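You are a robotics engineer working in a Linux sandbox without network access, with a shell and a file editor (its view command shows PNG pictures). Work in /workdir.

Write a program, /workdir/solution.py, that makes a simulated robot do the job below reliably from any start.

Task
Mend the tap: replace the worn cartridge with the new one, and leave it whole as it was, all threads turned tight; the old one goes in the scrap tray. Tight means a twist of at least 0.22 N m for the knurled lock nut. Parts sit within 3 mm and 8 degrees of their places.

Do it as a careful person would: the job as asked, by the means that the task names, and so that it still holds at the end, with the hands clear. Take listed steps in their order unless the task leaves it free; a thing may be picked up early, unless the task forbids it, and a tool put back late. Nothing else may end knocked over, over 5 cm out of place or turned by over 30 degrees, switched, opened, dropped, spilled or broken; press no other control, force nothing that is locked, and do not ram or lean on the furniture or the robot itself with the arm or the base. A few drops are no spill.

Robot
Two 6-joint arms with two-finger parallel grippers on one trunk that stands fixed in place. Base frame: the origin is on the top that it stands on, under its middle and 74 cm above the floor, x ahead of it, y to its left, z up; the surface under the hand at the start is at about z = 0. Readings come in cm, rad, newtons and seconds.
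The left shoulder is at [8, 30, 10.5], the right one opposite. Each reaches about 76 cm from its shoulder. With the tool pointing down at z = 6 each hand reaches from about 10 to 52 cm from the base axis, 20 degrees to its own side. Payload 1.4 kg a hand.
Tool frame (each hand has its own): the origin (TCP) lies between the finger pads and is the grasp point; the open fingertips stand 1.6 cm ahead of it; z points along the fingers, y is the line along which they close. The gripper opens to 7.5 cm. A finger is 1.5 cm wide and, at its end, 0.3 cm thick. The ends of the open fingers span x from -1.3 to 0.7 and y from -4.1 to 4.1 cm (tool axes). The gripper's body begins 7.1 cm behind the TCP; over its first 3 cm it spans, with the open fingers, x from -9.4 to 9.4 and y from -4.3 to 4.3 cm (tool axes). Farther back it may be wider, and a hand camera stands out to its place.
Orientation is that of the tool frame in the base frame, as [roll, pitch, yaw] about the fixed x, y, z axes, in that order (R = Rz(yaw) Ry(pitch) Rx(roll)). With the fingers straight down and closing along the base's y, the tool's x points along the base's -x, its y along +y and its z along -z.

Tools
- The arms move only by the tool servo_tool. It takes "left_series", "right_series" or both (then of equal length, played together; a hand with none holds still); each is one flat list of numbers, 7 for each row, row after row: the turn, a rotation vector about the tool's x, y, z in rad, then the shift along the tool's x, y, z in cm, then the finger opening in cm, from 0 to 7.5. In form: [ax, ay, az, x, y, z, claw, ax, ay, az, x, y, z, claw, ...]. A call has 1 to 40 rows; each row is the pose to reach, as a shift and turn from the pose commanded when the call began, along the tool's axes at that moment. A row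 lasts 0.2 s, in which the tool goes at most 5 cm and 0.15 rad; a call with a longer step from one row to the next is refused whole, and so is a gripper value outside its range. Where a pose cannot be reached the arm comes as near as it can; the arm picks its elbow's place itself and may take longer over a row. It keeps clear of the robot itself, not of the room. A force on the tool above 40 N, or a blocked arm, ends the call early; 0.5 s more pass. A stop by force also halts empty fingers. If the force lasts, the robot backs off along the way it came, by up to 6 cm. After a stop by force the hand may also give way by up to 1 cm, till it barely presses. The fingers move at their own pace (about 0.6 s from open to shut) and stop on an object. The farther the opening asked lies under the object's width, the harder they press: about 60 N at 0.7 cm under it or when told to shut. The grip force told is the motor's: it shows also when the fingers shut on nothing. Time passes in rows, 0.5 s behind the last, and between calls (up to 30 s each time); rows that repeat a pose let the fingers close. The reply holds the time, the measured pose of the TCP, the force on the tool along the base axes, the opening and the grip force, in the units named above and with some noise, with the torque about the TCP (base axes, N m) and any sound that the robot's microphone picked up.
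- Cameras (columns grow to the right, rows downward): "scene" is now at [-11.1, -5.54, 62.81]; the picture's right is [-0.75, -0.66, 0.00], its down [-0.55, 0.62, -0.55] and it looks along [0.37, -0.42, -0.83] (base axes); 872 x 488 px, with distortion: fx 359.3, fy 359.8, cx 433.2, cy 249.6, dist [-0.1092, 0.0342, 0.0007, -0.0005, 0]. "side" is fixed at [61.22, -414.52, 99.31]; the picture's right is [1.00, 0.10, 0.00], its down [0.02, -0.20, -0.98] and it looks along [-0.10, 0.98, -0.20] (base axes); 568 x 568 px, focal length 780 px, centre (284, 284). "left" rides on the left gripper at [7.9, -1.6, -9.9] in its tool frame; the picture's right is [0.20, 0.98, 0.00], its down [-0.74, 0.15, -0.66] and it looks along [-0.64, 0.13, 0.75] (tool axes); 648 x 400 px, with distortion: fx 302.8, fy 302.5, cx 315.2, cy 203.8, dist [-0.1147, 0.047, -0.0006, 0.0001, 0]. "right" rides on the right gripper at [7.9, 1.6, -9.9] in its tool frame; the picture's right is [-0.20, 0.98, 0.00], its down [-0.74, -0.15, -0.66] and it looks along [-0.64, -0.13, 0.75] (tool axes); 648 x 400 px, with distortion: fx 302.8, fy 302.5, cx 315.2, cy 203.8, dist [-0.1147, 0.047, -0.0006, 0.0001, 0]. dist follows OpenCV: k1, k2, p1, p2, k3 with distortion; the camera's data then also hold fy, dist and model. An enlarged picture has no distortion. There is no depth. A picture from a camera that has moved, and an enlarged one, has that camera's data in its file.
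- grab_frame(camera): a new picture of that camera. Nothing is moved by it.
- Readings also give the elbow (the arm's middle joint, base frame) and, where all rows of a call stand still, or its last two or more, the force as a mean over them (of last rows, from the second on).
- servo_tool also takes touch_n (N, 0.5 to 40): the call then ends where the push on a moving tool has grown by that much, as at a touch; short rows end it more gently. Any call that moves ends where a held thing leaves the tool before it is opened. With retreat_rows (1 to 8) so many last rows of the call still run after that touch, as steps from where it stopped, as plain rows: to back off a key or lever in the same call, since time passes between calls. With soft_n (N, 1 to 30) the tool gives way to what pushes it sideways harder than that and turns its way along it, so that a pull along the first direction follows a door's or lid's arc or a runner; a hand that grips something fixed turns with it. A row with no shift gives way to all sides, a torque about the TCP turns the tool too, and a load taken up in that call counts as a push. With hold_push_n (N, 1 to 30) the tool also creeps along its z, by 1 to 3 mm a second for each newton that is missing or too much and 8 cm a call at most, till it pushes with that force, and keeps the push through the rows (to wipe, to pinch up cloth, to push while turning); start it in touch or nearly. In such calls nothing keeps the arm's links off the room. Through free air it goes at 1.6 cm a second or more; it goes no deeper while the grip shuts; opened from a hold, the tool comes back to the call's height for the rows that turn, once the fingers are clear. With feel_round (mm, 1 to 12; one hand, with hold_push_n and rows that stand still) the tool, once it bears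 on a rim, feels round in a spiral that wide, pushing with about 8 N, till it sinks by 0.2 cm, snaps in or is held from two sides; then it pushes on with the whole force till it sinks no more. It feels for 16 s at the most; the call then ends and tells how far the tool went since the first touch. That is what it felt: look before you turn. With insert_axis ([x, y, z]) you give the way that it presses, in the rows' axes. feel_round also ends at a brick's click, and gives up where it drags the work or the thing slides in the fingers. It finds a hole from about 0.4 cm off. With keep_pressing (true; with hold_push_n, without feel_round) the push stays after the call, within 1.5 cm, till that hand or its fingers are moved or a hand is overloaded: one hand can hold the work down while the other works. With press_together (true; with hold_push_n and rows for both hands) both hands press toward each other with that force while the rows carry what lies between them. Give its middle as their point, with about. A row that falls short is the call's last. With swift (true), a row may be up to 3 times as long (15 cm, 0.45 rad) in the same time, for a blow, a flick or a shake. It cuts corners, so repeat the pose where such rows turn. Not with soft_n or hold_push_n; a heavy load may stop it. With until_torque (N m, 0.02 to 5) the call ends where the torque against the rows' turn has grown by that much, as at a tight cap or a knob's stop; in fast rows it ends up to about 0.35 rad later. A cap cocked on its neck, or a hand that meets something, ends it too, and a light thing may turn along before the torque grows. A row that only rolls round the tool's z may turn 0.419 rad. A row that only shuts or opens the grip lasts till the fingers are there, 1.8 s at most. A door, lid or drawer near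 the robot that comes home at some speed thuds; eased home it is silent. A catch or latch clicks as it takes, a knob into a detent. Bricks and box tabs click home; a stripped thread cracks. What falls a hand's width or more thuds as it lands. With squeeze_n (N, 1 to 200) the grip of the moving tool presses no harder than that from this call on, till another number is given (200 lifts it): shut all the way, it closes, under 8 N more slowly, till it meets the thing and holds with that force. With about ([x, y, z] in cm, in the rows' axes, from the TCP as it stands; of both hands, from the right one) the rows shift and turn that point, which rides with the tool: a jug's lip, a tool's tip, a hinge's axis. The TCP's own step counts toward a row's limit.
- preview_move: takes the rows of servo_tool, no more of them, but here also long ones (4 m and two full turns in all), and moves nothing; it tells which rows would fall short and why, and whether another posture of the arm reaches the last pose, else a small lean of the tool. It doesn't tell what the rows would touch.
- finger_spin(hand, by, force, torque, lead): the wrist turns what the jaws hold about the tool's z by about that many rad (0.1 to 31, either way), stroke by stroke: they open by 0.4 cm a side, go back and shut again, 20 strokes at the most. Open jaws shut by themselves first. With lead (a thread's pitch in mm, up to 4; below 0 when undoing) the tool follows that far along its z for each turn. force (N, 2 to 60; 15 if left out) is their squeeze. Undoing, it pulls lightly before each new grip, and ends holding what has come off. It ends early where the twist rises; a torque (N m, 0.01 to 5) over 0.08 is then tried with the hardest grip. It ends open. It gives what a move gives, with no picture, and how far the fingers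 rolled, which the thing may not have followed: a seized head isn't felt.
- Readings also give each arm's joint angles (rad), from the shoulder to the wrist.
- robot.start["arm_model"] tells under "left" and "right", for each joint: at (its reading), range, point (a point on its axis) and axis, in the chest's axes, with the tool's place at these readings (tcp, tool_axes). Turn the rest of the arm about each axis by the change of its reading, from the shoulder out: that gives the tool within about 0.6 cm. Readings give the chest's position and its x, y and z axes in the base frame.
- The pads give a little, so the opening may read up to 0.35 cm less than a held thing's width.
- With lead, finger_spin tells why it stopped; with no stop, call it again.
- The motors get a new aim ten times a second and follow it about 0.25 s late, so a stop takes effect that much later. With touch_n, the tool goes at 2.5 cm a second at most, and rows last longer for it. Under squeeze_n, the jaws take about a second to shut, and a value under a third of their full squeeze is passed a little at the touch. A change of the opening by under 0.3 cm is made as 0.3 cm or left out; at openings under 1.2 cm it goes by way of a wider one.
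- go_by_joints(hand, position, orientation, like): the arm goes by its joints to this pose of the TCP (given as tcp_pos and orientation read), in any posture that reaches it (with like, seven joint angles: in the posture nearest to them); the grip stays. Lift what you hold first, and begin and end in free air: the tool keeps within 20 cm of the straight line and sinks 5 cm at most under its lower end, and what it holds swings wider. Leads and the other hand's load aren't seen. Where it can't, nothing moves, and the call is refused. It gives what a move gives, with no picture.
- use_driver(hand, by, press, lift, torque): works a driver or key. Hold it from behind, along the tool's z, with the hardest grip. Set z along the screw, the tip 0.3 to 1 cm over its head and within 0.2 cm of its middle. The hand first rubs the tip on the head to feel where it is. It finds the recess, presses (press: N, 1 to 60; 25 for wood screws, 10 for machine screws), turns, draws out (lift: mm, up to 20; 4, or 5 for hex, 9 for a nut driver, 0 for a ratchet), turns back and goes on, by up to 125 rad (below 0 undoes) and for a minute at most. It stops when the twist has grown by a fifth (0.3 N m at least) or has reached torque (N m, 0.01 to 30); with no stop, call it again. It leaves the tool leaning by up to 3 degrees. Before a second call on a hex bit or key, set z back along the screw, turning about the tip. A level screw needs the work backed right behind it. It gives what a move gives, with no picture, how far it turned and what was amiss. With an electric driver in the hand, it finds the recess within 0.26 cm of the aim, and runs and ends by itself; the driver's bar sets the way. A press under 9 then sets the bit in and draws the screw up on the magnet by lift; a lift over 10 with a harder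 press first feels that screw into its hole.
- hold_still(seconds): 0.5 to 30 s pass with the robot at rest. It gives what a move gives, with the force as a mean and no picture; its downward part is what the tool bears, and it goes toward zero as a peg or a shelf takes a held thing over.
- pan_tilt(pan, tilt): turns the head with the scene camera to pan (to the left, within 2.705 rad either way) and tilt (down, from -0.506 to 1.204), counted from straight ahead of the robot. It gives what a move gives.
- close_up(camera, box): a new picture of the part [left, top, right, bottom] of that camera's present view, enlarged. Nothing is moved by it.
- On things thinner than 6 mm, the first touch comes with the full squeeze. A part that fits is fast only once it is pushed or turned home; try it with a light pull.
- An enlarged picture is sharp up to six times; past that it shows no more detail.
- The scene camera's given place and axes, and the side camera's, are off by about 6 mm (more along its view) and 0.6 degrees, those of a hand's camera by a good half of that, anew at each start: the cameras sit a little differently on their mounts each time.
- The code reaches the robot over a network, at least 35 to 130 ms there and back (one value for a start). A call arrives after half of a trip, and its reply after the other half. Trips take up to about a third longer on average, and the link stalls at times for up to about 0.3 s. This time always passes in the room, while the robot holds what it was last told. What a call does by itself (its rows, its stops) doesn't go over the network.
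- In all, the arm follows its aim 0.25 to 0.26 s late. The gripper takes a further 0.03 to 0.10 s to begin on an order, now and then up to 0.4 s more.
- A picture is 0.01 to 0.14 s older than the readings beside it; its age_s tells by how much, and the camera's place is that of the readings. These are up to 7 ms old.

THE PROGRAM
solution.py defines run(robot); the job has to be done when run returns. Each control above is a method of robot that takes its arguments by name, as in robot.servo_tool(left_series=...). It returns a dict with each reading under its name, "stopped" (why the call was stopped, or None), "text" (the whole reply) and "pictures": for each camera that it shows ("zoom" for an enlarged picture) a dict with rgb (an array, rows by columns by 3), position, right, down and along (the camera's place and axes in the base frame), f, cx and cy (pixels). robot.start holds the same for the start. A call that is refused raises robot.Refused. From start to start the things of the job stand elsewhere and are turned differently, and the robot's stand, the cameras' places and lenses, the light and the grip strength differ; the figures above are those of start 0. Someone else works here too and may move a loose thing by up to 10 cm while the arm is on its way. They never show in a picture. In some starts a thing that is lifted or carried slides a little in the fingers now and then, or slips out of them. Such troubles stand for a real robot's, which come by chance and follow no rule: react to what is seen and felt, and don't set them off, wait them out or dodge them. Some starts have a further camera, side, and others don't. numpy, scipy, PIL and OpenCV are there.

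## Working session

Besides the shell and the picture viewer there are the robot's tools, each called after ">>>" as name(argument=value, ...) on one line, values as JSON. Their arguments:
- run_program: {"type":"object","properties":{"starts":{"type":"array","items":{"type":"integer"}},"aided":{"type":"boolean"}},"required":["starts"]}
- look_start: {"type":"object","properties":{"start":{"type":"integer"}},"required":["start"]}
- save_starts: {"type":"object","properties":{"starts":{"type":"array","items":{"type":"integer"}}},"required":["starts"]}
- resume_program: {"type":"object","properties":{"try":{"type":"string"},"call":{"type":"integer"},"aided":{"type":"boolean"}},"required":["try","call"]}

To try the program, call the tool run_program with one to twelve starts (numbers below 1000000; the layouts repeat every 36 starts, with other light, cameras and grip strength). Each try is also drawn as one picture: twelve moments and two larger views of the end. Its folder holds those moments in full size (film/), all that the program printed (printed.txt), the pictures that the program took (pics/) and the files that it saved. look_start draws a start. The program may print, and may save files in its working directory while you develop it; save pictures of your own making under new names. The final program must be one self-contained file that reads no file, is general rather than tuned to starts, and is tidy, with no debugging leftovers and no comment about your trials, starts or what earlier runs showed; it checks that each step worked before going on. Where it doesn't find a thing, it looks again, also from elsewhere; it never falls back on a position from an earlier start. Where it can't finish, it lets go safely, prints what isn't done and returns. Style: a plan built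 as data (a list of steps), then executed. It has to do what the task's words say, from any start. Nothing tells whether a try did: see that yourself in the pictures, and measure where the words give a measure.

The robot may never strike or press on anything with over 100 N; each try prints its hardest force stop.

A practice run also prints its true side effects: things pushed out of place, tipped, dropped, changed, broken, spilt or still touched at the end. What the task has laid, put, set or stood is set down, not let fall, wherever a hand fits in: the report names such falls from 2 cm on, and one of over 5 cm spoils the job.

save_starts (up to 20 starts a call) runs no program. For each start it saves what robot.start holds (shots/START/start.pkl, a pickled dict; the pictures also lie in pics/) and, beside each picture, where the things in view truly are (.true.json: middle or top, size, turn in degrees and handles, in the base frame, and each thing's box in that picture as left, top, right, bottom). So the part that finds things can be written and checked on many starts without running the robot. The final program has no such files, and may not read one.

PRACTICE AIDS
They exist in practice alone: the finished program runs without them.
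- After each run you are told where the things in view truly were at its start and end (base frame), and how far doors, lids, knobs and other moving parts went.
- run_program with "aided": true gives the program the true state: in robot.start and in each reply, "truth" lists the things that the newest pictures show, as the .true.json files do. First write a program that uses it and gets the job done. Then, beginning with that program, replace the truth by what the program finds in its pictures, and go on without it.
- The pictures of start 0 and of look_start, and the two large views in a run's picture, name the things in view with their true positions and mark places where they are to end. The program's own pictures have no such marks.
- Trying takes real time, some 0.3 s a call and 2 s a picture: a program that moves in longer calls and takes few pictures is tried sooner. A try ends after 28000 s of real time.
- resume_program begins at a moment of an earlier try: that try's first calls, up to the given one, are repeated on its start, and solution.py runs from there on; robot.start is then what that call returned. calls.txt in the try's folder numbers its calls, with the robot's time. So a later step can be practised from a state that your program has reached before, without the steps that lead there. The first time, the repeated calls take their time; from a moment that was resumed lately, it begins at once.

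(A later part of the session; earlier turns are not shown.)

>>> run_program(starts=[0,1,2,3,4,5,6,12,13,15,18,19], aided=true)

```text
start 0: the program ran to its end; ended at 563 s after 349 calls; force stops 0; side effects: none; picture: runs/020_start0/film.png
truly, at the start (base frame, cm): new cartridge middle [33.4, -18.2, 3.8], turned 48.0 degrees; chrome dome cover middle [23.5, -10.0, 7.5], turned -90.0 degrees; tap lever middle [19.9, -10.0, 11.3], turned -90.0 degrees; scrap tray top [28.3, -34.1, 0.4], turned -109.0 degrees; scrap tray middle [28.3, -34.1, 1.4], turned -109.0 degrees; shower head carton middle [50.0, 42.0, 4.0], turned -99.0 degrees; cartridge carton middle [58.0, -41.0, 4.8], turned -99.0 degrees; leaflet middle [53.1, 3.1, 13.3], turned -79.0 degrees; shower hose carton middle [52.0, -62.0, 3.0], turned -99.0 degrees
truly, at the end (base frame, cm): new cartridge middle [23.5, -10.0, 7.4], turned 89.0 degrees; chrome dome cover middle [23.5, -10.0, 7.5], turned -94.0 degrees; tap lever middle [19.9, -9.9, 11.3], turned -91.0 degrees; worn cartridge middle [28.5, -34.4, 4.2], turned -94.0 degrees; scrap tray top [28.3, -34.1, 0.4], turned -109.0 degrees; scrap tray middle [28.3, -34.1, 1.4], turned -109.0 degrees; shower head carton middle [50.0, 42.0, 4.0], turned -99.0 degrees; cartridge carton middle [58.0, -41.0, 4.8], turned -99.0 degrees; leaflet middle [53.1, 3.1, 13.3], turned -79.0 degrees; shower hose carton middle [52.0, -62.0, 3.0], turned -99.0 degrees

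start 1: the program ran to its end; ended at 536 s after 344 calls; force stops 0; side effects: none; picture: runs/020_start1/film.png
truly, at the start (base frame, cm): new cartridge middle [34.4, -18.8, 3.8], turned -64.0 degrees; chrome dome cover middle [23.5, -10.0, 7.5], turned -90.0 degrees; tap lever middle [19.9, -10.0, 11.3], turned -90.0 degrees; scrap tray top [36.9, -31.8, 0.4], turned -25.0 degrees; scrap tray middle [36.9, -31.8, 1.4], turned -25.0 degrees; shower head carton middle [50.0, 42.0, 4.0], turned -99.0 degrees; cartridge carton middle [58.0, -41.0, 4.8], turned -99.0 degrees; leaflet middle [58.8, -3.0, 13.3], turned -88.0 degrees; shower hose carton middle [52.0, -62.0, 3.0], turned -99.0 degrees
truly, at the end (base frame, cm): new cartridge middle [23.5, -10.0, 7.4], turned -90.0 degrees; chrome dome cover middle [23.5, -10.0, 7.5], turned -91.0 degrees; tap lever middle [19.9, -9.9, 11.3], turned -91.0 degrees; worn cartridge middle [37.5, -32.1, 4.2], turned -94.0 degrees; scrap tray top [36.9, -31.8, 0.4], turned -25.0 degrees; scrap tray middle [36.9, -31.8, 1.4], turned -25.0 degrees; shower head carton middle [50.0, 42.0, 4.0], turned -99.0 degrees; cartridge carton middle [58.0, -41.0, 4.8], turned -99.0 degrees; leaflet middle [58.8, -3.0, 13.3], turned -88.0 degrees; shower hose carton middle [52.0, -62.0, 3.0], turned -99.0 degrees

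start 2: the program ran to its end; ended at 428 s after 375 calls; force stops 0; side effects: none; picture: runs/020_start2/film.png
truly, at the start (base frame, cm): new cartridge middle [34.8, -18.6, 3.8], turned -72.0 degrees; chrome dome cover middle [23.5, -10.0, 7.5], turned -90.0 degrees; tap lever middle [19.9, -10.0, 11.3], turned -90.0 degrees; scrap tray top [21.0, -41.4, 0.4], turned -63.0 degrees; shower head carton middle [50.0, 42.0, 4.0], turned -99.0 degrees; cartridge carton middle [58.0, -41.0, 4.8], turned -99.0 degrees; scrap tray middle [21.0, -41.4, 1.4], turned -63.0 degrees; leaflet middle [56.6, -0.8, 13.3], turned -85.0 degrees; shower hose carton middle [52.0, -62.0, 3.0], turned -99.0 degrees
truly, at the end (base frame, cm): new cartridge middle [23.5, -10.0, 7.4], turned -90.0 degrees; red heat limit ring middle [13.6, 6.0, 0.5], turned 16.0 degrees; knurled lock nut middle [30.8, -6.6, 0.8], turned -58.0 degrees; chrome dome cover middle [32.7, -31.4, 1.7], turned -99.0 degrees; tap lever middle [12.1, -7.7, 1.9], turned -21.0 degrees; worn cartridge middle [21.0, -41.3, 4.2], turned -94.0 degrees; scrap tray top [20.9, -41.4, 0.4], turned -63.0 degrees; shower head carton middle [50.0, 42.0, 4.0], turned -99.0 degrees; leaflet middle [56.6, -0.8, 13.3], turned -85.0 degrees; scrap tray middle [20.9, -41.4, 1.4], turned -63.0 degrees
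trouble: put the lever aside the lever slipped out of the fingers
trouble: put the lock nut aside the lock nut slipped out of the fingers
trouble: screw the lock nut tight the lock nut slipped out of the fingers
trouble: screw the lock nut tight the lock nut isn't to be found
trouble: screw the lock nut tight the lock nut isn't to be found
trouble: screw the lock nut tight the lock nut isn't to be found
GAVE UP screw the lock nut tight

start 3: the program ran to its end; ended at 523 s after 328 calls; force stops 0; side effects: none; picture: runs/020_start3/film.png
truly, at the start (base frame, cm): new cartridge middle [29.8, -26.2, 3.8], turned 6.0 degrees; chrome dome cover middle [23.5, -10.0, 7.5], turned -90.0 degrees; tap lever middle [19.9, -10.0, 11.3], turned -90.0 degrees; scrap tray top [34.6, -40.2, 0.4], turned -69.0 degrees; scrap tray middle [34.6, -40.2, 1.4], turned -69.0 degrees; shower head carton middle [50.0, 42.0, 4.0], turned -99.0 degrees; cartridge carton middle [58.0, -41.0, 4.8], turned -99.0 degrees; leaflet middle [57.8, -3.0, 13.3], turned -83.0 degrees; shower hose carton middle [52.0, -62.0, 3.0], turned -99.0 degrees
truly, at the end (base frame, cm): chrome dome cover middle [23.5, -10.0, 7.5], turned -91.0 degrees; tap lever middle [19.9, -9.9, 11.3], turned -91.0 degrees; worn cartridge middle [34.3, -40.4, 4.2], turned -94.0 degrees; scrap tray top [34.6, -40.2, 0.4], turned -69.0 degrees; scrap tray middle [34.6, -40.2, 1.4], turned -69.0 degrees; shower head carton middle [50.0, 42.0, 4.0], turned -99.0 degrees; cartridge carton middle [58.0, -41.0, 4.8], turned -99.0 degrees; leaflet middle [57.8, -3.0, 13.3], turned -83.0 degrees; shower hose carton middle [52.0, -62.0, 3.0], turned -99.0 degrees

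start 4: the program ran to its end; ended at 531 s after 348 calls; force stops 0; side effects: none; picture: runs/020_start4/film.png
truly, at the start (base frame, cm): new cartridge middle [32.8, -21.2, 3.8], turned -37.0 degrees; chrome dome cover middle [23.5, -20.0, 7.5], turned -90.0 degrees; tap lever middle [19.9, -20.0, 11.3], turned -90.0 degrees; scrap tray top [16.9, -49.6, 0.4], turned -113.0 degrees; leaflet middle [52.1, -20.7, 13.3], turned -106.0 degrees; shower head carton middle [50.0, 32.0, 4.0], turned -99.0 degrees; cartridge carton middle [58.0, -51.0, 4.8], turned -99.0 degrees; scrap tray middle [16.9, -49.6, 1.4], turned -113.0 degrees
truly, at the end (base frame, cm): new cartridge middle [23.5, -20.0, 7.4], turned -90.0 degrees; chrome dome cover middle [23.5, -20.0, 7.5], turned -92.0 degrees; tap lever middle [19.9, -20.0, 11.3], turned -90.0 degrees; worn cartridge middle [17.4, -49.8, 4.2], turned -91.0 degrees; scrap tray top [16.9, -49.6, 0.4], turned -113.0 degrees; leaflet middle [52.1, -20.7, 13.3], turned -106.0 degrees; shower head carton middle [50.0, 32.0, 4.0], turned -99.0 degrees; cartridge carton middle [58.0, -51.0, 4.8], turned -99.0 degrees; scrap tray middle [16.9, -49.6, 1.4], turned -113.0 degrees

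start 5: the program ran to its end; ended at 521 s after 335 calls; force stops 0; side effects: none; picture: runs/020_start5/film.png
truly, at the start (base frame, cm): new cartridge middle [28.2, -39.2, 3.8], turned -141.0 degrees; chrome dome cover middle [23.5, -20.0, 7.5], turned -90.0 degrees; tap lever middle [19.9, -20.0, 11.3], turned -90.0 degrees; scrap tray top [14.5, -53.4, 0.4], turned -62.0 degrees; shower head carton middle [50.0, 32.0, 4.0], turned -99.0 degrees; leaflet middle [57.4, -21.1, 13.3], turned -102.0 degrees; cartridge carton middle [58.0, -51.0, 4.8], turned -99.0 degrees; scrap tray middle [14.5, -53.4, 1.4], turned -62.0 degrees
truly, at the end (base frame, cm): new cartridge middle [23.5, -20.0, 7.4], turned -91.0 degrees; chrome dome cover middle [23.5, -20.0, 7.5], turned -90.0 degrees; tap lever middle [19.9, -20.0, 11.3], turned -91.0 degrees; worn cartridge middle [14.8, -53.4, 4.2], turned -93.0 degrees; scrap tray top [14.5, -53.4, 0.4], turned -62.0 degrees; shower head carton middle [50.0, 32.0, 4.0], turned -99.0 degrees; leaflet middle [57.4, -21.1, 13.3], turned -102.0 degrees; cartridge carton middle [58.0, -51.0, 4.8], turned -99.0 degrees; scrap tray middle [14.5, -53.4, 1.4], turned -62.0 degrees; shower hose carton middle [52.0, -72.0, 3.0], turned -99.0 degrees

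start 6: the program ran to its end; ended at 547 s after 340 calls; force stops 0; side effects: none; picture: runs/020_start6/film.png
truly, at the start (base frame, cm): new cartridge middle [34.7, -16.3, 3.8], turned -139.0 degrees; chrome dome cover middle [23.5, -10.0, 7.5], turned -90.0 degrees; tap lever middle [19.9, -10.0, 11.3], turned -90.0 degrees; scrap tray top [39.3, -38.8, 0.4], turned -100.0 degrees; scrap tray middle [39.3, -38.8, 1.4], turned -100.0 degrees; shower head carton middle [50.0, 42.0, 4.0], turned -99.0 degrees; cartridge carton middle [58.0, -41.0, 4.8], turned -99.0 degrees; leaflet middle [58.5, -4.2, 13.3], turned -78.0 degrees; shower hose carton middle [52.0, -62.0, 3.0], turned -99.0 degrees
truly, at the end (base frame, cm): chrome dome cover middle [23.5, -10.0, 7.5], turned -91.0 degrees; tap lever middle [19.9, -10.0, 11.3], turned -90.0 degrees; worn cartridge middle [39.7, -39.1, 4.2], turned -90.0 degrees; scrap tray top [39.3, -38.8, 0.4], turned -100.0 degrees; scrap tray middle [39.3, -38.8, 1.4], turned -100.0 degrees; shower head carton middle [50.0, 42.0, 4.0], turned -99.0 degrees; cartridge carton middle [58.0, -41.0, 4.8], turned -99.0 degrees; leaflet middle [58.5, -4.2, 13.3], turned -78.0 degrees; shower hose carton middle [52.0, -62.0, 3.0], turned -99.0 degrees

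start 12: the program ran to its end; ended at 518 s after 332 calls; force stops 0; side effects: none; picture: runs/020_start12/film.png
truly, at the start (base frame, cm): new cartridge middle [38.4, -8.6, 3.8], turned -19.0 degrees; chrome dome cover middle [23.5, -10.0, 7.5], turned -90.0 degrees; tap lever middle [19.9, -10.0, 11.3], turned -90.0 degrees; scrap tray top [31.9, -36.6, 0.4], turned -91.0 degrees; scrap tray middle [31.9, -36.6, 1.4], turned -91.0 degrees; shower head carton middle [50.0, 42.0, 4.0], turned -99.0 degrees; cartridge carton middle [58.0, -41.0, 4.8], turned -99.0 degrees; leaflet middle [55.6, -12.2, 13.3], turned -81.0 degrees; shower hose carton middle [52.0, -62.0, 3.0], turned -99.0 degrees
truly, at the end (base frame, cm): new cartridge middle [23.5, -9.9, 7.4], turned -90.0 degrees; chrome dome cover middle [23.5, -10.0, 7.5], turned -91.0 degrees; tap lever middle [19.9, -9.9, 11.3], turned -91.0 degrees; worn cartridge middle [32.3, -36.6, 4.2], turned -93.0 degrees; scrap tray top [31.9, -36.6, 0.4], turned -91.0 degrees; scrap tray middle [31.9, -36.6, 1.4], turned -91.0 degrees; shower head carton middle [50.0, 42.0, 4.0], turned -99.0 degrees; cartridge carton middle [58.0, -41.0, 4.8], turned -99.0 degrees; leaflet middle [55.6, -12.2, 13.3], turned -81.0 degrees; shower hose carton middle [52.0, -62.0, 3.0], turned -99.0 degrees

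start 13: the program ran to its end; ended at 546 s after 336 calls; force stops 0; side effects: btap leaflet is still touched; picture: runs/020_start13/film.png
truly, at the start (base frame, cm): new cartridge middle [14.2, -0.7, 3.8], turned -174.0 degrees; chrome dome cover middle [23.5, -10.0, 7.5], turned -90.0 degrees; tap lever middle [19.9, -10.0, 11.3], turned -90.0 degrees; scrap tray top [25.8, -33.0, 0.4], turned -67.0 degrees; shower head carton middle [50.0, 42.0, 4.0], turned -99.0 degrees; leaflet middle [53.5, -9.7, 13.3], turned -105.0 degrees; scrap tray middle [25.8, -33.0, 1.4], turned -67.0 degrees; cartridge carton middle [58.0, -41.0, 4.8], turned -99.0 degrees; shower hose carton middle [52.0, -62.0, 3.0], turned -99.0 degrees
truly, at the end (base frame, cm): new cartridge middle [23.5, -10.0, 7.4], turned 90.0 degrees; chrome dome cover middle [23.5, -10.0, 7.5], turned -61.0 degrees; tap lever middle [19.9, -10.1, 11.3], turned -89.0 degrees; worn cartridge middle [26.1, -33.2, 4.2], turned -100.0 degrees; scrap tray top [25.8, -33.0, 0.4], turned -67.0 degrees; leaflet middle [53.6, -9.8, 13.3], turned -104.0 degrees; shower head carton middle [50.0, 42.0, 4.0], turned -99.0 degrees; scrap tray middle [25.8, -33.0, 1.4], turned -67.0 degrees; cartridge carton middle [58.0, -41.0, 4.8], turned -99.0 degrees; shower hose carton middle [52.0, -62.0, 3.0], turned -99.0 degrees

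start 15: the program ran to its end; ended at 542 s after 356 calls; force stops 0; side effects: none; picture: runs/020_start15/film.png
truly, at the start (base frame, cm): new cartridge middle [12.9, -16.2, 3.8], turned -177.0 degrees; chrome dome cover middle [23.5, -10.0, 7.5], turned -90.0 degrees; tap lever middle [19.9, -10.0, 11.3], turned -90.0 degrees; scrap tray top [40.7, -38.9, 0.4], turned -111.0 degrees; scrap tray middle [40.7, -38.9, 1.4], turned -111.0 degrees; shower head carton middle [50.0, 42.0, 4.0], turned -99.0 degrees; cartridge carton middle [58.0, -41.0, 4.8], turned -99.0 degrees; leaflet middle [52.6, -7.4, 13.3], turned -91.0 degrees; shower hose carton middle [52.0, -62.0, 3.0], turned -99.0 degrees
truly, at the end (base frame, cm): new cartridge middle [23.5, -10.0, 7.4], turned 89.0 degrees; chrome dome cover middle [23.5, -10.0, 7.5], turned -96.0 degrees; tap lever middle [19.9, -9.9, 11.3], turned -91.0 degrees; worn cartridge middle [41.0, -38.9, 4.2], turned -89.0 degrees; scrap tray top [40.7, -38.9, 0.4], turned -111.0 degrees; scrap tray middle [40.7, -38.9, 1.4], turned -111.0 degrees; shower head carton middle [50.0, 42.0, 4.0], turned -99.0 degrees; cartridge carton middle [58.0, -41.0, 4.8], turned -99.0 degrees; leaflet middle [52.6, -7.4, 13.3], turned -91.0 degrees; shower hose carton middle [52.0, -62.0, 3.0], turned -99.0 degrees
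trouble: put the red ring aside the red ring slipped out of the fingers

start 18: the program ran to its end; ended at 240 s after 129 calls; force stops 0; side effects: btap worn is still touched; picture: runs/020_start18/film.png
truly, at the start (base frame, cm): new cartridge middle [29.1, 13.3, 3.8], turned 166.0 degrees; chrome dome cover middle [13.5, 10.0, 7.5], turned -90.0 degrees; tap lever middle [9.9, 10.0, 11.3], turned -90.0 degrees; scrap tray top [15.4, -11.9, 0.4], turned -109.0 degrees; cartridge carton middle [48.0, -21.0, 4.8], turned -99.0 degrees; shower hose carton middle [42.0, -42.0, 3.0], turned -99.0 degrees; leaflet middle [52.2, 8.9, 13.3], turned -89.0 degrees; scrap tray middle [15.4, -11.9, 1.4], turned -109.0 degrees; shower head carton middle [40.0, 62.0, 4.0], turned -99.0 degrees
truly, at the end (base frame, cm): new cartridge middle [29.1, 13.3, 3.8], turned 166.0 degrees; red heat limit ring middle [23.7, 20.7, 0.5], turned -144.0 degrees; knurled lock nut middle [28.0, 37.1, 0.8], turned -69.0 degrees; chrome dome cover middle [26.6, 2.7, 1.7], turned -100.0 degrees; tap lever middle [26.2, 27.9, 1.9], turned -88.0 degrees; worn cartridge middle [13.8, 9.8, 11.7], turned -88.0 degrees; scrap tray top [15.4, -11.9, 0.4], turned -109.0 degrees; cartridge carton middle [48.0, -21.0, 4.8], turned -99.0 degrees; shower hose carton middle [42.0, -42.0, 3.0], turned -99.0 degrees; scrap tray middle [15.4, -11.9, 1.4], turned -109.0 degrees; leaflet middle [52.2, 8.9, 13.3], turned -89.0 degrees
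trouble: put the worn cartridge in the scrap tray there is no room for the worn cartridge
trouble: put the worn cartridge in the scrap tray there is no room for the worn cartridge
trouble: put the worn cartridge in the scrap tray there is no room for the worn cartridge
trouble: put the worn cartridge in the scrap tray there is no room for the worn cartridge
GAVE UP put the worn cartridge in the scrap tray

start 19: the program ran to its end; ended at 522 s after 342 calls; force stops 0; side effects: none; picture: runs/020_start19/film.png
truly, at the start (base frame, cm): new cartridge middle [11.8, -13.6, 3.8], turned 75.0 degrees; chrome dome cover middle [23.5, -10.0, 7.5], turned -90.0 degrees; tap lever middle [19.9, -10.0, 11.3], turned -90.0 degrees; scrap tray top [27.2, -43.4, 0.4], turned -121.0 degrees; shower head carton middle [50.0, 42.0, 4.0], turned -99.0 degrees; scrap tray middle [27.2, -43.4, 1.4], turned -121.0 degrees; cartridge carton middle [58.0, -41.0, 4.8], turned -99.0 degrees; leaflet middle [50.0, 1.8, 13.3], turned -101.0 degrees; shower hose carton middle [52.0, -62.0, 3.0], turned -99.0 degrees
truly, at the end (base frame, cm): new cartridge middle [23.5, -10.0, 7.4], turned 89.0 degrees; chrome dome cover middle [23.5, -10.0, 7.5], turned -91.0 degrees; tap lever middle [19.9, -10.0, 11.3], turned -90.0 degrees; scrap tray top [27.2, -43.4, 0.4], turned -121.0 degrees; shower head carton middle [50.0, 42.0, 4.0], turned -99.0 degrees; cartridge carton middle [58.0, -41.0, 4.8], turned -99.0 degrees; scrap tray middle [27.2, -43.4, 1.4], turned -121.0 degrees; leaflet middle [50.0, 7.3, 13.3], turned -102.0 degrees; shower hose carton middle [52.0, -62.0, 3.0], turned -99.0 degrees
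```

```bash
cd /workdir; grep -n "MOVED\|TROUBLE" runs/020_start*/log.txt | cut -c1-200
```

```text
runs/020_start15/log.txt:68:!! TROUBLE the red ring slipped out of the fingers
runs/020_start18/log.txt:138:!! TROUBLE there is no room for the worn cartridge
runs/020_start18/log.txt:140:!! TROUBLE there is no room for the worn cartridge
runs/020_start18/log.txt:142:!! TROUBLE there is no room for the worn cartridge
runs/020_start18/log.txt:144:!! TROUBLE there is no room for the worn cartridge
runs/020_start19/log.txt:3:   MOVED#4 leaflet [50.0, 1.8, 13.3] -> [49.3, 7.4, 13.3] -104.0 0
runs/020_start19/log.txt:109:   MOVED#105 knurled lock nut [23.5, -10.0, 7.2] -> [23.5, -9.9, 7.7] 14.0 1
runs/020_start19/log.txt:281:   MOVED#272 leaflet [49.3, 7.8, 13.3] -> [50.0, 7.3, 13.3] -102.0 0
runs/020_start2/log.txt:24:!! TROUBLE the lever slipped out of the fingers
runs/020_start2/log.txt:130:!! TROUBLE the lock nut slipped out of the fingers
runs/020_start2/log.txt:221:!! TROUBLE the lock nut slipped out of the fingers
runs/020_start2/log.txt:277:!! TROUBLE the lock nut isn't to be found
runs/020_start2/log.txt:306:!! TROUBLE the lock nut isn't to be found
runs/020_start2/log.txt:357:!! TROUBLE the lock nut isn't to be found
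runs/020_start3/log.txt:67:   MOVED#65 red heat limit ring [36.9, -7.0, 2.1] -> [36.9, -7.0, 0.5] -24.0 0
runs/020_start4/log.txt:108:   MOVED#105 knurled lock nut [23.5, -20.0, 7.2] -> [23.5, -19.9, 7.8] 43.0 0
runs/020_start5/log.txt:108:   MOVED#105 knurled lock nut [23.5, -20.0, 7.2] -> [23.5, -19.9, 7.8] 20.0 1
runs/020_start6/log.txt:108:   MOVED#105 knurled lock nut [23.5, -10.0, 7.2] -> [23.5, -9.9, 7.8] 7.0 0
runs/020_start6/log.txt:283:   MOVED#275 chrome dome cover [25.2, -30.3, 1.7] -> [30.4, -30.3, 1.7] -130.0 0
```

View /workdir/runs/020_start2/film.png

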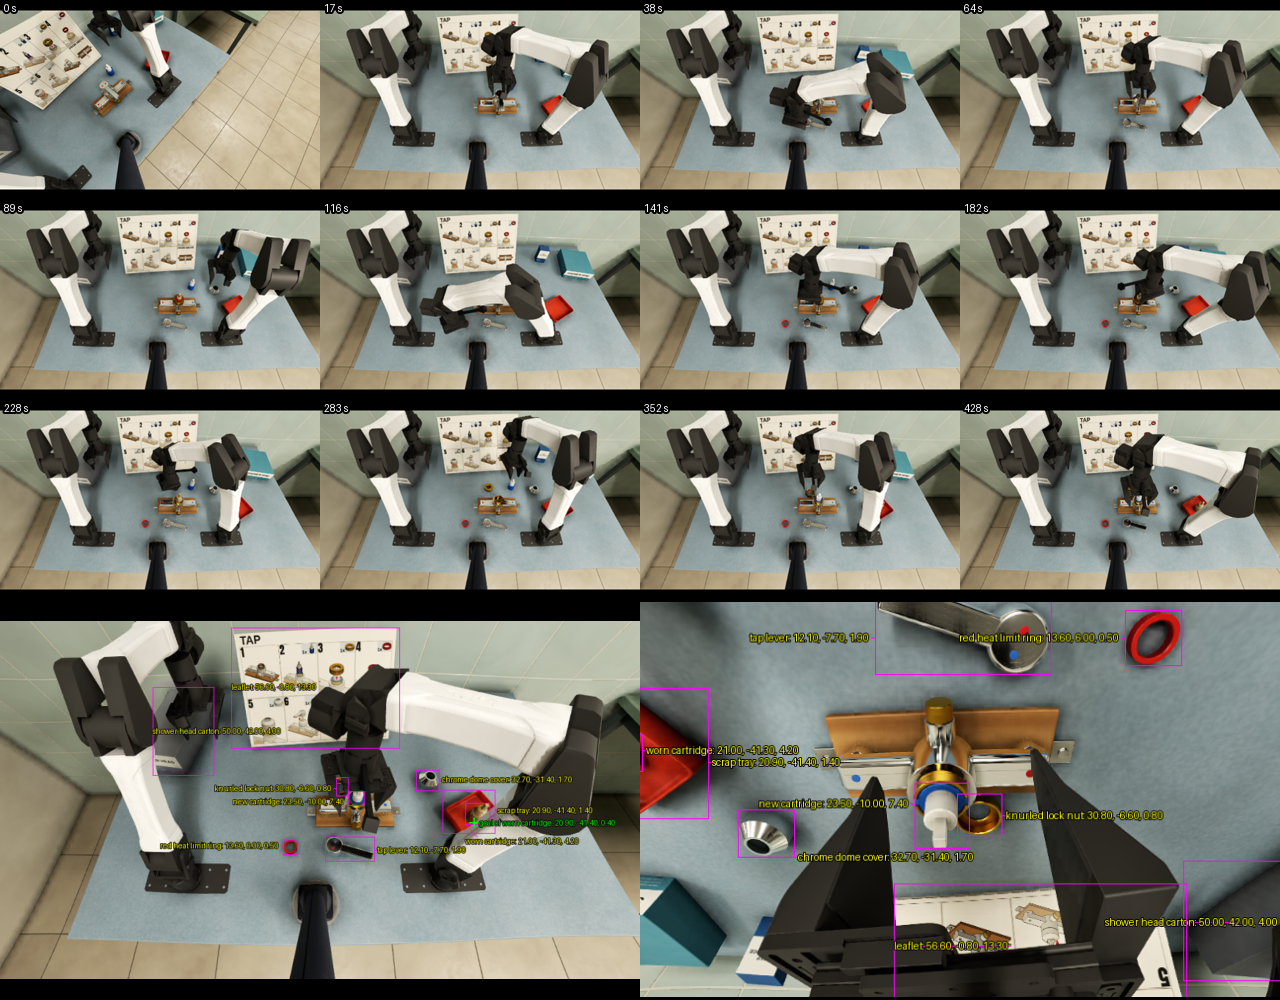

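```bash
cd /workdir && sed -n 1,45p runs/020_start2/log.txt | cut -c1-260; echo ...; sed -n 112,150p runs/020_start2/log.txt | cut -c1-260
```

```text
== 0 find the tap 0 call 0 real 0
   fit#3 new cartridge sup 0.77 tap [ 35.07 -17.85   1.23] yaw 18.5 tilt 0.8 | tool [ 5.05 11.68 11.9 ] [0.4 0.2] moved 1.24 cpu 0.3
4 t6 n12 [28.88 -9.04 16.5 ] yaw0.10 tilt [0.  0.7] F [4.6 3.2 2.7] Tz 0.07 w 7.49 0.1   
   see#7 True [0.75 1.01 1.45] [ 0.74  0.47 -0.02] dq [-0.06  0.23 -0.02 -0.   -1.19 -1.54] [0.85 0.3  0.03] [  8.27   1.63 -10.35]
8 t8 n7 [ 1.39  1.32 16.47] yaw0.67 tilt [-0.7 -0. ] F [4.8 4.3 2.6] Tz -0.05 w 7.49 0.1   
   see#9 True [ 0.14 -0.52  0.14] [-0.21 -0.14 -0.05] dq [ 0.81  0.14  0.05 -0.3  -1.03 -0.77] [ 0.98 -0.17  0.02] [  8.26   1.63 -10.35]
10 t11 n11 [-0.12  0.02 16.41] yaw-0.50 tilt [-0.4 -0.2] F [3.5 2.7 2.4] Tz 0.05 w 7.49 0.0   
   see#11 True [-0.26  0.02  0.33] [-0.14  0.12  0.07] dq [ 0.04  0.28 -0.02 -0.23 -0.95 -1.66] [0.59 0.22 0.08] [  8.29   1.63 -10.33]
== 1 pull off the lever 0 call 12 real 26
13 t13 n7 [-0.   -0.08 15.68] yaw0.07 tilt [-0.1 -0.1] F [-2.5 -3.7 -2. ] Tz -0.05 w 6.19 0.0   
   see#14 True [ 0.17 -0.06 -0.33] [ 0.1  -0.13  0.01]
15 t15 n4 [-0.11 -0.11 14.7 ] yaw0.07 tilt [-0.4 -0.2] F [3.5 1.4 2.6] Tz -0.03 w 6.19 0.0 {'touch_n': 11}  
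16 t17 n7 [ 0.1   0.04 12.55] yaw0.07 tilt [-0.1 -0. ] F [0.4 1.1 2. ] Tz -0.06 w 6.19 0.0 {'touch_n': 11}  
17 t18 n3 [-0.05  0.01 11.91] yaw0.07 tilt [-0.4 -0.2] F [2.  2.2 1.9] Tz -0.05 w 6.19 0.1 {'touch_n': 11}  
18 t19 n2 [-0.03  0.02 11.55] yaw0.07 tilt [-0.3 -0.1] F [1.5 1.6 2.4] Tz -0.04 w 6.19 0.1 {'touch_n': 11}  
19 t20 n2 [ 0.02  0.02 11.52] yaw0.07 tilt [-0.3 -0.2] F [-2.9 -2.4  1.7] Tz -0.05 w 4.13 49.5 {'squeeze_n': 45}  
20 t22 n7 [ 0.09  0.05 12.07] yaw0.08 tilt [-0.4 -0.2] F [-0.5  0.1 -4.5] Tz -0.04 w 4.13 50.1   {'heard': 'pop'}
21 t24 n7 [ 0.22  0.22 14.16] yaw0.08 tilt [0.1 0.2] F [ 0.1 -1.4 -3.3] Tz -0.02 w 4.13 50.0 {'touch_n': 20}  
   TRUTH tap lever [20.2, -9.8, 13.8] -90.0 1 [11.8, 15.8]
== 2 put the lever aside 0 call 21 real 48
22 t28 n11 [-10.25   6.03  10.81] yaw1.27 tilt [-0.1  0. ] F [ 0.1 -0.1  1.4] Tz -0.08 w 4.09 49.9   
   fit#24 lever sup 0.73 tap [-10.21   6.17   8.45] yaw 67.0 tilt 4.1 | tool [-0.14 -0.    2.36] [ 4.1 -0.4] moved 0.20 cpu 0.1
25 t32 n15 [-10.28   5.77   4.76] yaw1.27 tilt [-1.3 -3.9] F [-0.4 -3.3  1.4] Tz -0.01 w 0.0 37.5 {'touch_n': 11} row 15 : the held thing left the tool; the commanded pose is now the measured one 
!! TROUBLE the lever slipped out of the fingers
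== 2 put the lever aside 1 call 25 real 65
26 t33 n4 [-10.35   5.78   7.41] yaw1.28 tilt [-0.2 -0.2] F [1.5 4.2 1.1] Tz -0.02 w 6.19 0.0   
   fit#28 lever sup 0.62 tap [-10.06   6.1   -0.35] yaw 69.3 tilt 1.3 | tool [-0.43 -0.2   7.76] [-0.3  1.2] moved 0.53 cpu 0.1
29 t34 n1 [-10.19   6.02   7.11] yaw1.27 tilt [-0.2 -0.2] F [-2.5 -6.  -1.3] Tz -0.08 w 6.19 0.2   
30 t35 n4 [-10.08   6.22   6.24] yaw1.27 tilt [-0.1  0. ] F [-0.9  0.8  1.8] Tz -0.07 w 6.19 0.0 {'touch_n': 11}  
31 t38 n10 [-10.02   6.22   2.95] yaw1.27 tilt [-0.1  0.1] F [-0.9  0.2  2.5] Tz -0.06 w 6.19 0.0 {'touch_n': 11}  
   fit#33 lever sup 0.90 tap [-10.19   5.86   0.14] yaw 69.8 tilt 0.2 | tool [0.4  0.05 2.81] [-0. -0.] moved 0.56 cpu 0.1
34 t39 n1 [-10.17   5.85   2.59] yaw1.28 tilt [-0.1 -0.4] F [1.5 4.7 0. ] Tz -0.04 w 6.19 0.1 {'touch_n': 8}  
35 t40 n1 [-10.2    5.93   2.44] yaw1.28 tilt [-0.1 -0.1] F [1.1 2.5 1. ] Tz -0.02 w 6.19 0.1 {'touch_n': 8}  
36 t41 n2 [-10.17   5.87   2.36] yaw1.27 tilt [-0.1  0.1] F [1.7 4.5 1. ] Tz -0.01 w 4.09 49.9 {'squeeze_n': 45}  
37 t42 n4 [-10.05   6.     3.53] yaw1.27 tilt [-0.   0.6] F [-0.4  1.3 -3.9] Tz -0.02 w 4.09 49.8   
   fit#39 lever sup 0.82 tap [-10.03   6.07   1.37] yaw 69.3 tilt 2.2 | tool [-0.06 -0.01  2.16] [1.7 0.1] moved 0.10 cpu 0.1
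40 t45 n5 [-10.07   6.    10.34] yaw1.28 tilt [-0.1  0.4] F [-0.5  0.2 -3.8] Tz -0.03 w 4.09 50.1   
   fit#42 lever sup 0.78 tap [-10.03   6.09   8.14] yaw 69.5 tilt 1.7 | tool [-0.08 -0.02  2.21] [1.3 0.1] moved 0.06 cpu 0.1
43 t48 n15 [-10.2    5.83   3.95] yaw1.28 tilt [-0.4 -0.7] F [-0.1  0.5  0.8] Tz -0.05 w 4.09 50.3 {'touch_n': 11}  
44 t52 n21 [-10.19   5.85   2.36] yaw1.27 tilt [-0.5 -0.7] F [-1.1 -0.8  2.6] Tz 0.01 w 4.09 50.5 {'touch_n': 6} row 14 : TOUCH; the commanded pose now lies on the row's line, as far along as the tool got 
45 t53 n10 [-10.16   5.85   2.36] yaw1.27 tilt [-0.6 -0.9] F [-0.2 -1.4  1.9] Tz -0.03 w 4.09 49.5 {'touch_n': 6} row 4 : TOUCH; the commanded pose now lies on the row's line, as far along as the tool got 
46 t54 n2 [-10.15   5.85   2.37] yaw1.27 tilt [-0.6 -0.9] F [-1.6 -0.9 -0.2] Tz -0.07 w 6.19 0.1   
47 t57 n9 [-10.18   6.     7.47] yaw1.28 tilt [-0.6 -1.1] F [ 0.6  0.4 -2.6] Tz 0.01 w 6.19 0.1   
   fit#49 lever sup 0.82 tap [-10.24   5.88   0.2 ] yaw 69.4 tilt 0.2 | tool [-0.02 -0.    7.27] [1.4 0.1] moved 0.11 cpu 0.1
   TRUTH tap lever [12.1, -7.7, 1.9] -21.0 0 [0.0, 3.8]
...
111 t176 n2 [-0.17  0.19  7.95] yaw2.92 tilt [ 0.1 -0. ] F [-0.7 -1.1  1.1] Tz -0.02 w 6.86 0.1   
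112 t178 n12 [-0.08 -0.02  7.86] yaw0.18 tilt [ 0.  -0.1] F [3.  4.6 0.2] Tz 0.04 w 6.86 0.0 {'swift': True}  
113 t180 n6 [-0.15  0.1   7.96] yaw-1.18 tilt [0.3 0.1] F [2.9 1.8 0.1] Tz 0.02 w 6.86 0.0 {'swift': True}  
114 t182 n2 [-0.11  0.08  7.96] yaw-1.20 tilt [ 0.1 -0. ] F [1.6 1.4 0.8] Tz 0.05 w 4.79 50.5 {'squeeze_n': 45}  
115 t187 n20 [-0.02  0.15  8.06] yaw1.44 tilt [ 0.5 -0.3] F [-1.5  1.1  1.3] Tz -0.04 w 4.79 49.9   
116 t189 n11 [-0.01  0.11  8.11] yaw2.90 tilt [0.3 0.4] F [-3.3  0.4  4.4] Tz -0.09 w 4.79 49.6   
117 t191 n2 [-0.06  0.16  8.13] yaw2.91 tilt [0.2 0.4] F [-0.9 -2.2 -0.3] Tz 0.09 w 6.89 0.1   
118 t194 n12 [-0.01  0.17  7.94] yaw0.16 tilt [0.1 0. ] F [2.8 3.4 0.3] Tz 0.06 w 6.89 0.0 {'swift': True}  
119 t196 n6 [-0.12  0.12  7.97] yaw-1.19 tilt [ 0.1 -0. ] F [2.7 0.7 0.5] Tz 0.03 w 6.89 0.0 {'swift': True}  
120 t198 n2 [-0.13  0.14  7.96] yaw-1.21 tilt [-0.  -0.1] F [3.1 0.5 1.3] Tz 0.09 w 4.83 50.5 {'squeeze_n': 45}  
121 t202 n20 [-0.06  0.13  8.14] yaw1.45 tilt [ 0.3 -0.2] F [2.5 3.  3.7] Tz -0.05 w 4.83 49.9   
122 t205 n11 [0.   0.17 8.16] yaw2.91 tilt [ 0.6 -0.1] F [0.2 2.8 2.1] Tz -0.06 w 4.83 49.8   
123 t207 n7 [0.05 0.16 8.62] yaw2.92 tilt [ 0.3 -0.2] F [-1.  -0.2 -3.9] Tz -0.04 w 4.83 50.0 {'touch_n': 12}  
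124 t209 n6 [-0.01  0.13  9.24] yaw2.92 tilt [ 0.3 -0.3] F [ 0.2  0.3 -4.1] Tz -0.05 w 4.83 49.8   
125 t212 n11 [ 0.07  0.22 13.8 ] yaw2.93 tilt [ 0.4 -0.2] F [-0.1 -0.3 -3.7] Tz -0.01 w 4.83 50.1 {'touch_n': 20}  
   TRUTH knurled lock nut [23.6, -9.9, 12.8] 19.0 1 [12.0, 13.6]
== 8 put the lock nut aside 0 call 125 real 378
126 t215 n15 [ 6.54  3.11 13.24] yaw1.95 tilt [0.8 0.2] F [0.4 2.  0.4] Tz -0.08 w 0.0 35.6  row 9 : the held thing left the tool; the commanded pose is now the measured one {'heard': 'thud'}
!! TROUBLE the lock nut slipped out of the fingers
== 8 put the lock nut aside 1 call 126 real 384
127 t216 n5 [6.46 2.88 7.6 ] yaw1.96 tilt [-0.  -0.6] F [-1.4  0.7  1.9] Tz -0.04 w 6.89 0.1   
   fit#129 lock nut sup 0.08 tap [7.08 3.53 0.34] yaw -54.8 tilt 0.0 | tool [-0.43 -0.84  7.25] [0.5 0.2] moved 0.76 cpu 0.1
   fit#130 lock nut sup 0.83 tap [11.96  0.6   0.12] yaw 2.7 tilt 0.3 | tool [ 4.13 -4.25  7.51] [0.8 0.3] moved 0.15 cpu 0.1
131 t220 n9 [11.84  0.47  7.8 ] yaw1.91 tilt [ 0.1 -0.4] F [0.  0.2 2.2] Tz -0.05 w 6.89 0.1   
   fit#133 lock nut sup 0.77 tap [11.96  0.59 -0.04] yaw -51.9 tilt 0.0 | tool [-0.12 -0.15  7.84] [0.4 0.1] moved 0.16 cpu 0.1
134 t221 n1 [11.87  0.43  7.63] yaw1.91 tilt [ 0.1 -0.4] F [-1.9  0.4  1.5] Tz -0.07 w 6.89 0.0   
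135 t222 n4 [11.94  0.51  6.65] yaw1.91 tilt [ 0.  -0.4] F [ 0.  -0.1  2.4] Tz -0.05 w 6.89 0.0 {'touch_n': 11}  
136 t225 n11 [11.96  0.68  2.84] yaw1.91 tilt [ 0.  -0.4] F [-0.3 -0.5  2.9] Tz -0.11 w 6.89 0.1 {'touch_n': 11}  
   fit#138 lock nut sup 0.72 tap [11.84  0.69 -0.05] yaw -56.5 tilt 0.2 | tool [-0.07  0.1   2.88] [0.4 0.4] moved 0.15 cpu 0.1
139 t226 n2 [11.84  0.66  2.29] yaw1.91 tilt [ 0.  -0.5] F [ 0.1 -0.1  2.1] Tz -0.02 w 6.89 0.1 {'touch_n': 8}  
140 t227 n2 [11.92  0.7   1.84] yaw1.91 tilt [ 0.1 -0.4] F [-1.3 -0.6  2.9] Tz -0.01 w 6.89 0.1 {'touch_n': 8}  
141 t228 n2 [11.88  0.68  1.76] yaw1.91 tilt [ 0.1 -0.4] F [1.7 2.1 2.6] Tz 0.02 w 4.83 50.2 {'squeeze_n': 45}  
142 t230 n4 [11.96  0.76  2.68] yaw1.91 tilt [ 0.  -0.5] F [ 0.5 -0.1 -4. ] Tz -0.02 w 4.83 50.2   
   fit#144 lock nut sup 0.72 tap [11.93  0.84  0.9 ] yaw -56.6 tilt 0.3 | tool [-0.1  -0.01  1.78] [0.4 0.4] moved 0.07 cpu 0.0
145 t233 n10 [11.09  4.19 10.26] yaw1.32 tilt [0.5 0.3] F [-3.7 -4.6 -3.4] Tz 0.03 w 4.83 49.8   
   fit#147 lock nut sup 0.85 tap [11.15  4.31  8.45] yaw -91.1 tilt 1.7 | tool [-0.12 -0.01  1.81] [1.  0.5] moved 0.04 cpu 0.0
148 t237 n15 [10.81  4.12  3.48] yaw1.32 tilt [-0.6 -0.9] F [-0.6 -0.8  1.8] Tz 0.02 w 4.83 49.5 {'touch_n': 11}  
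149 t240 n21 [10.79  4.01  1.79] yaw1.32 tilt [-0.5 -0.9] F [-4.9 -4.8 -0.8] Tz 0.06 w 4.83 49.8 {'touch_n': 6} row 15 : TOUCH; the commanded pose now lies on the row's line, as far along as the tool got 
150 t242 n9 [10.93  4.1   1.8 ] yaw1.31 tilt [-0.4 -0.8] F [3.  3.7 2.1] Tz 0.08 w 4.83 50.1 {'touch_n': 6} row 5 : TOUCH; the commanded pose now lies on the row's line, as far along as the tool got 
```

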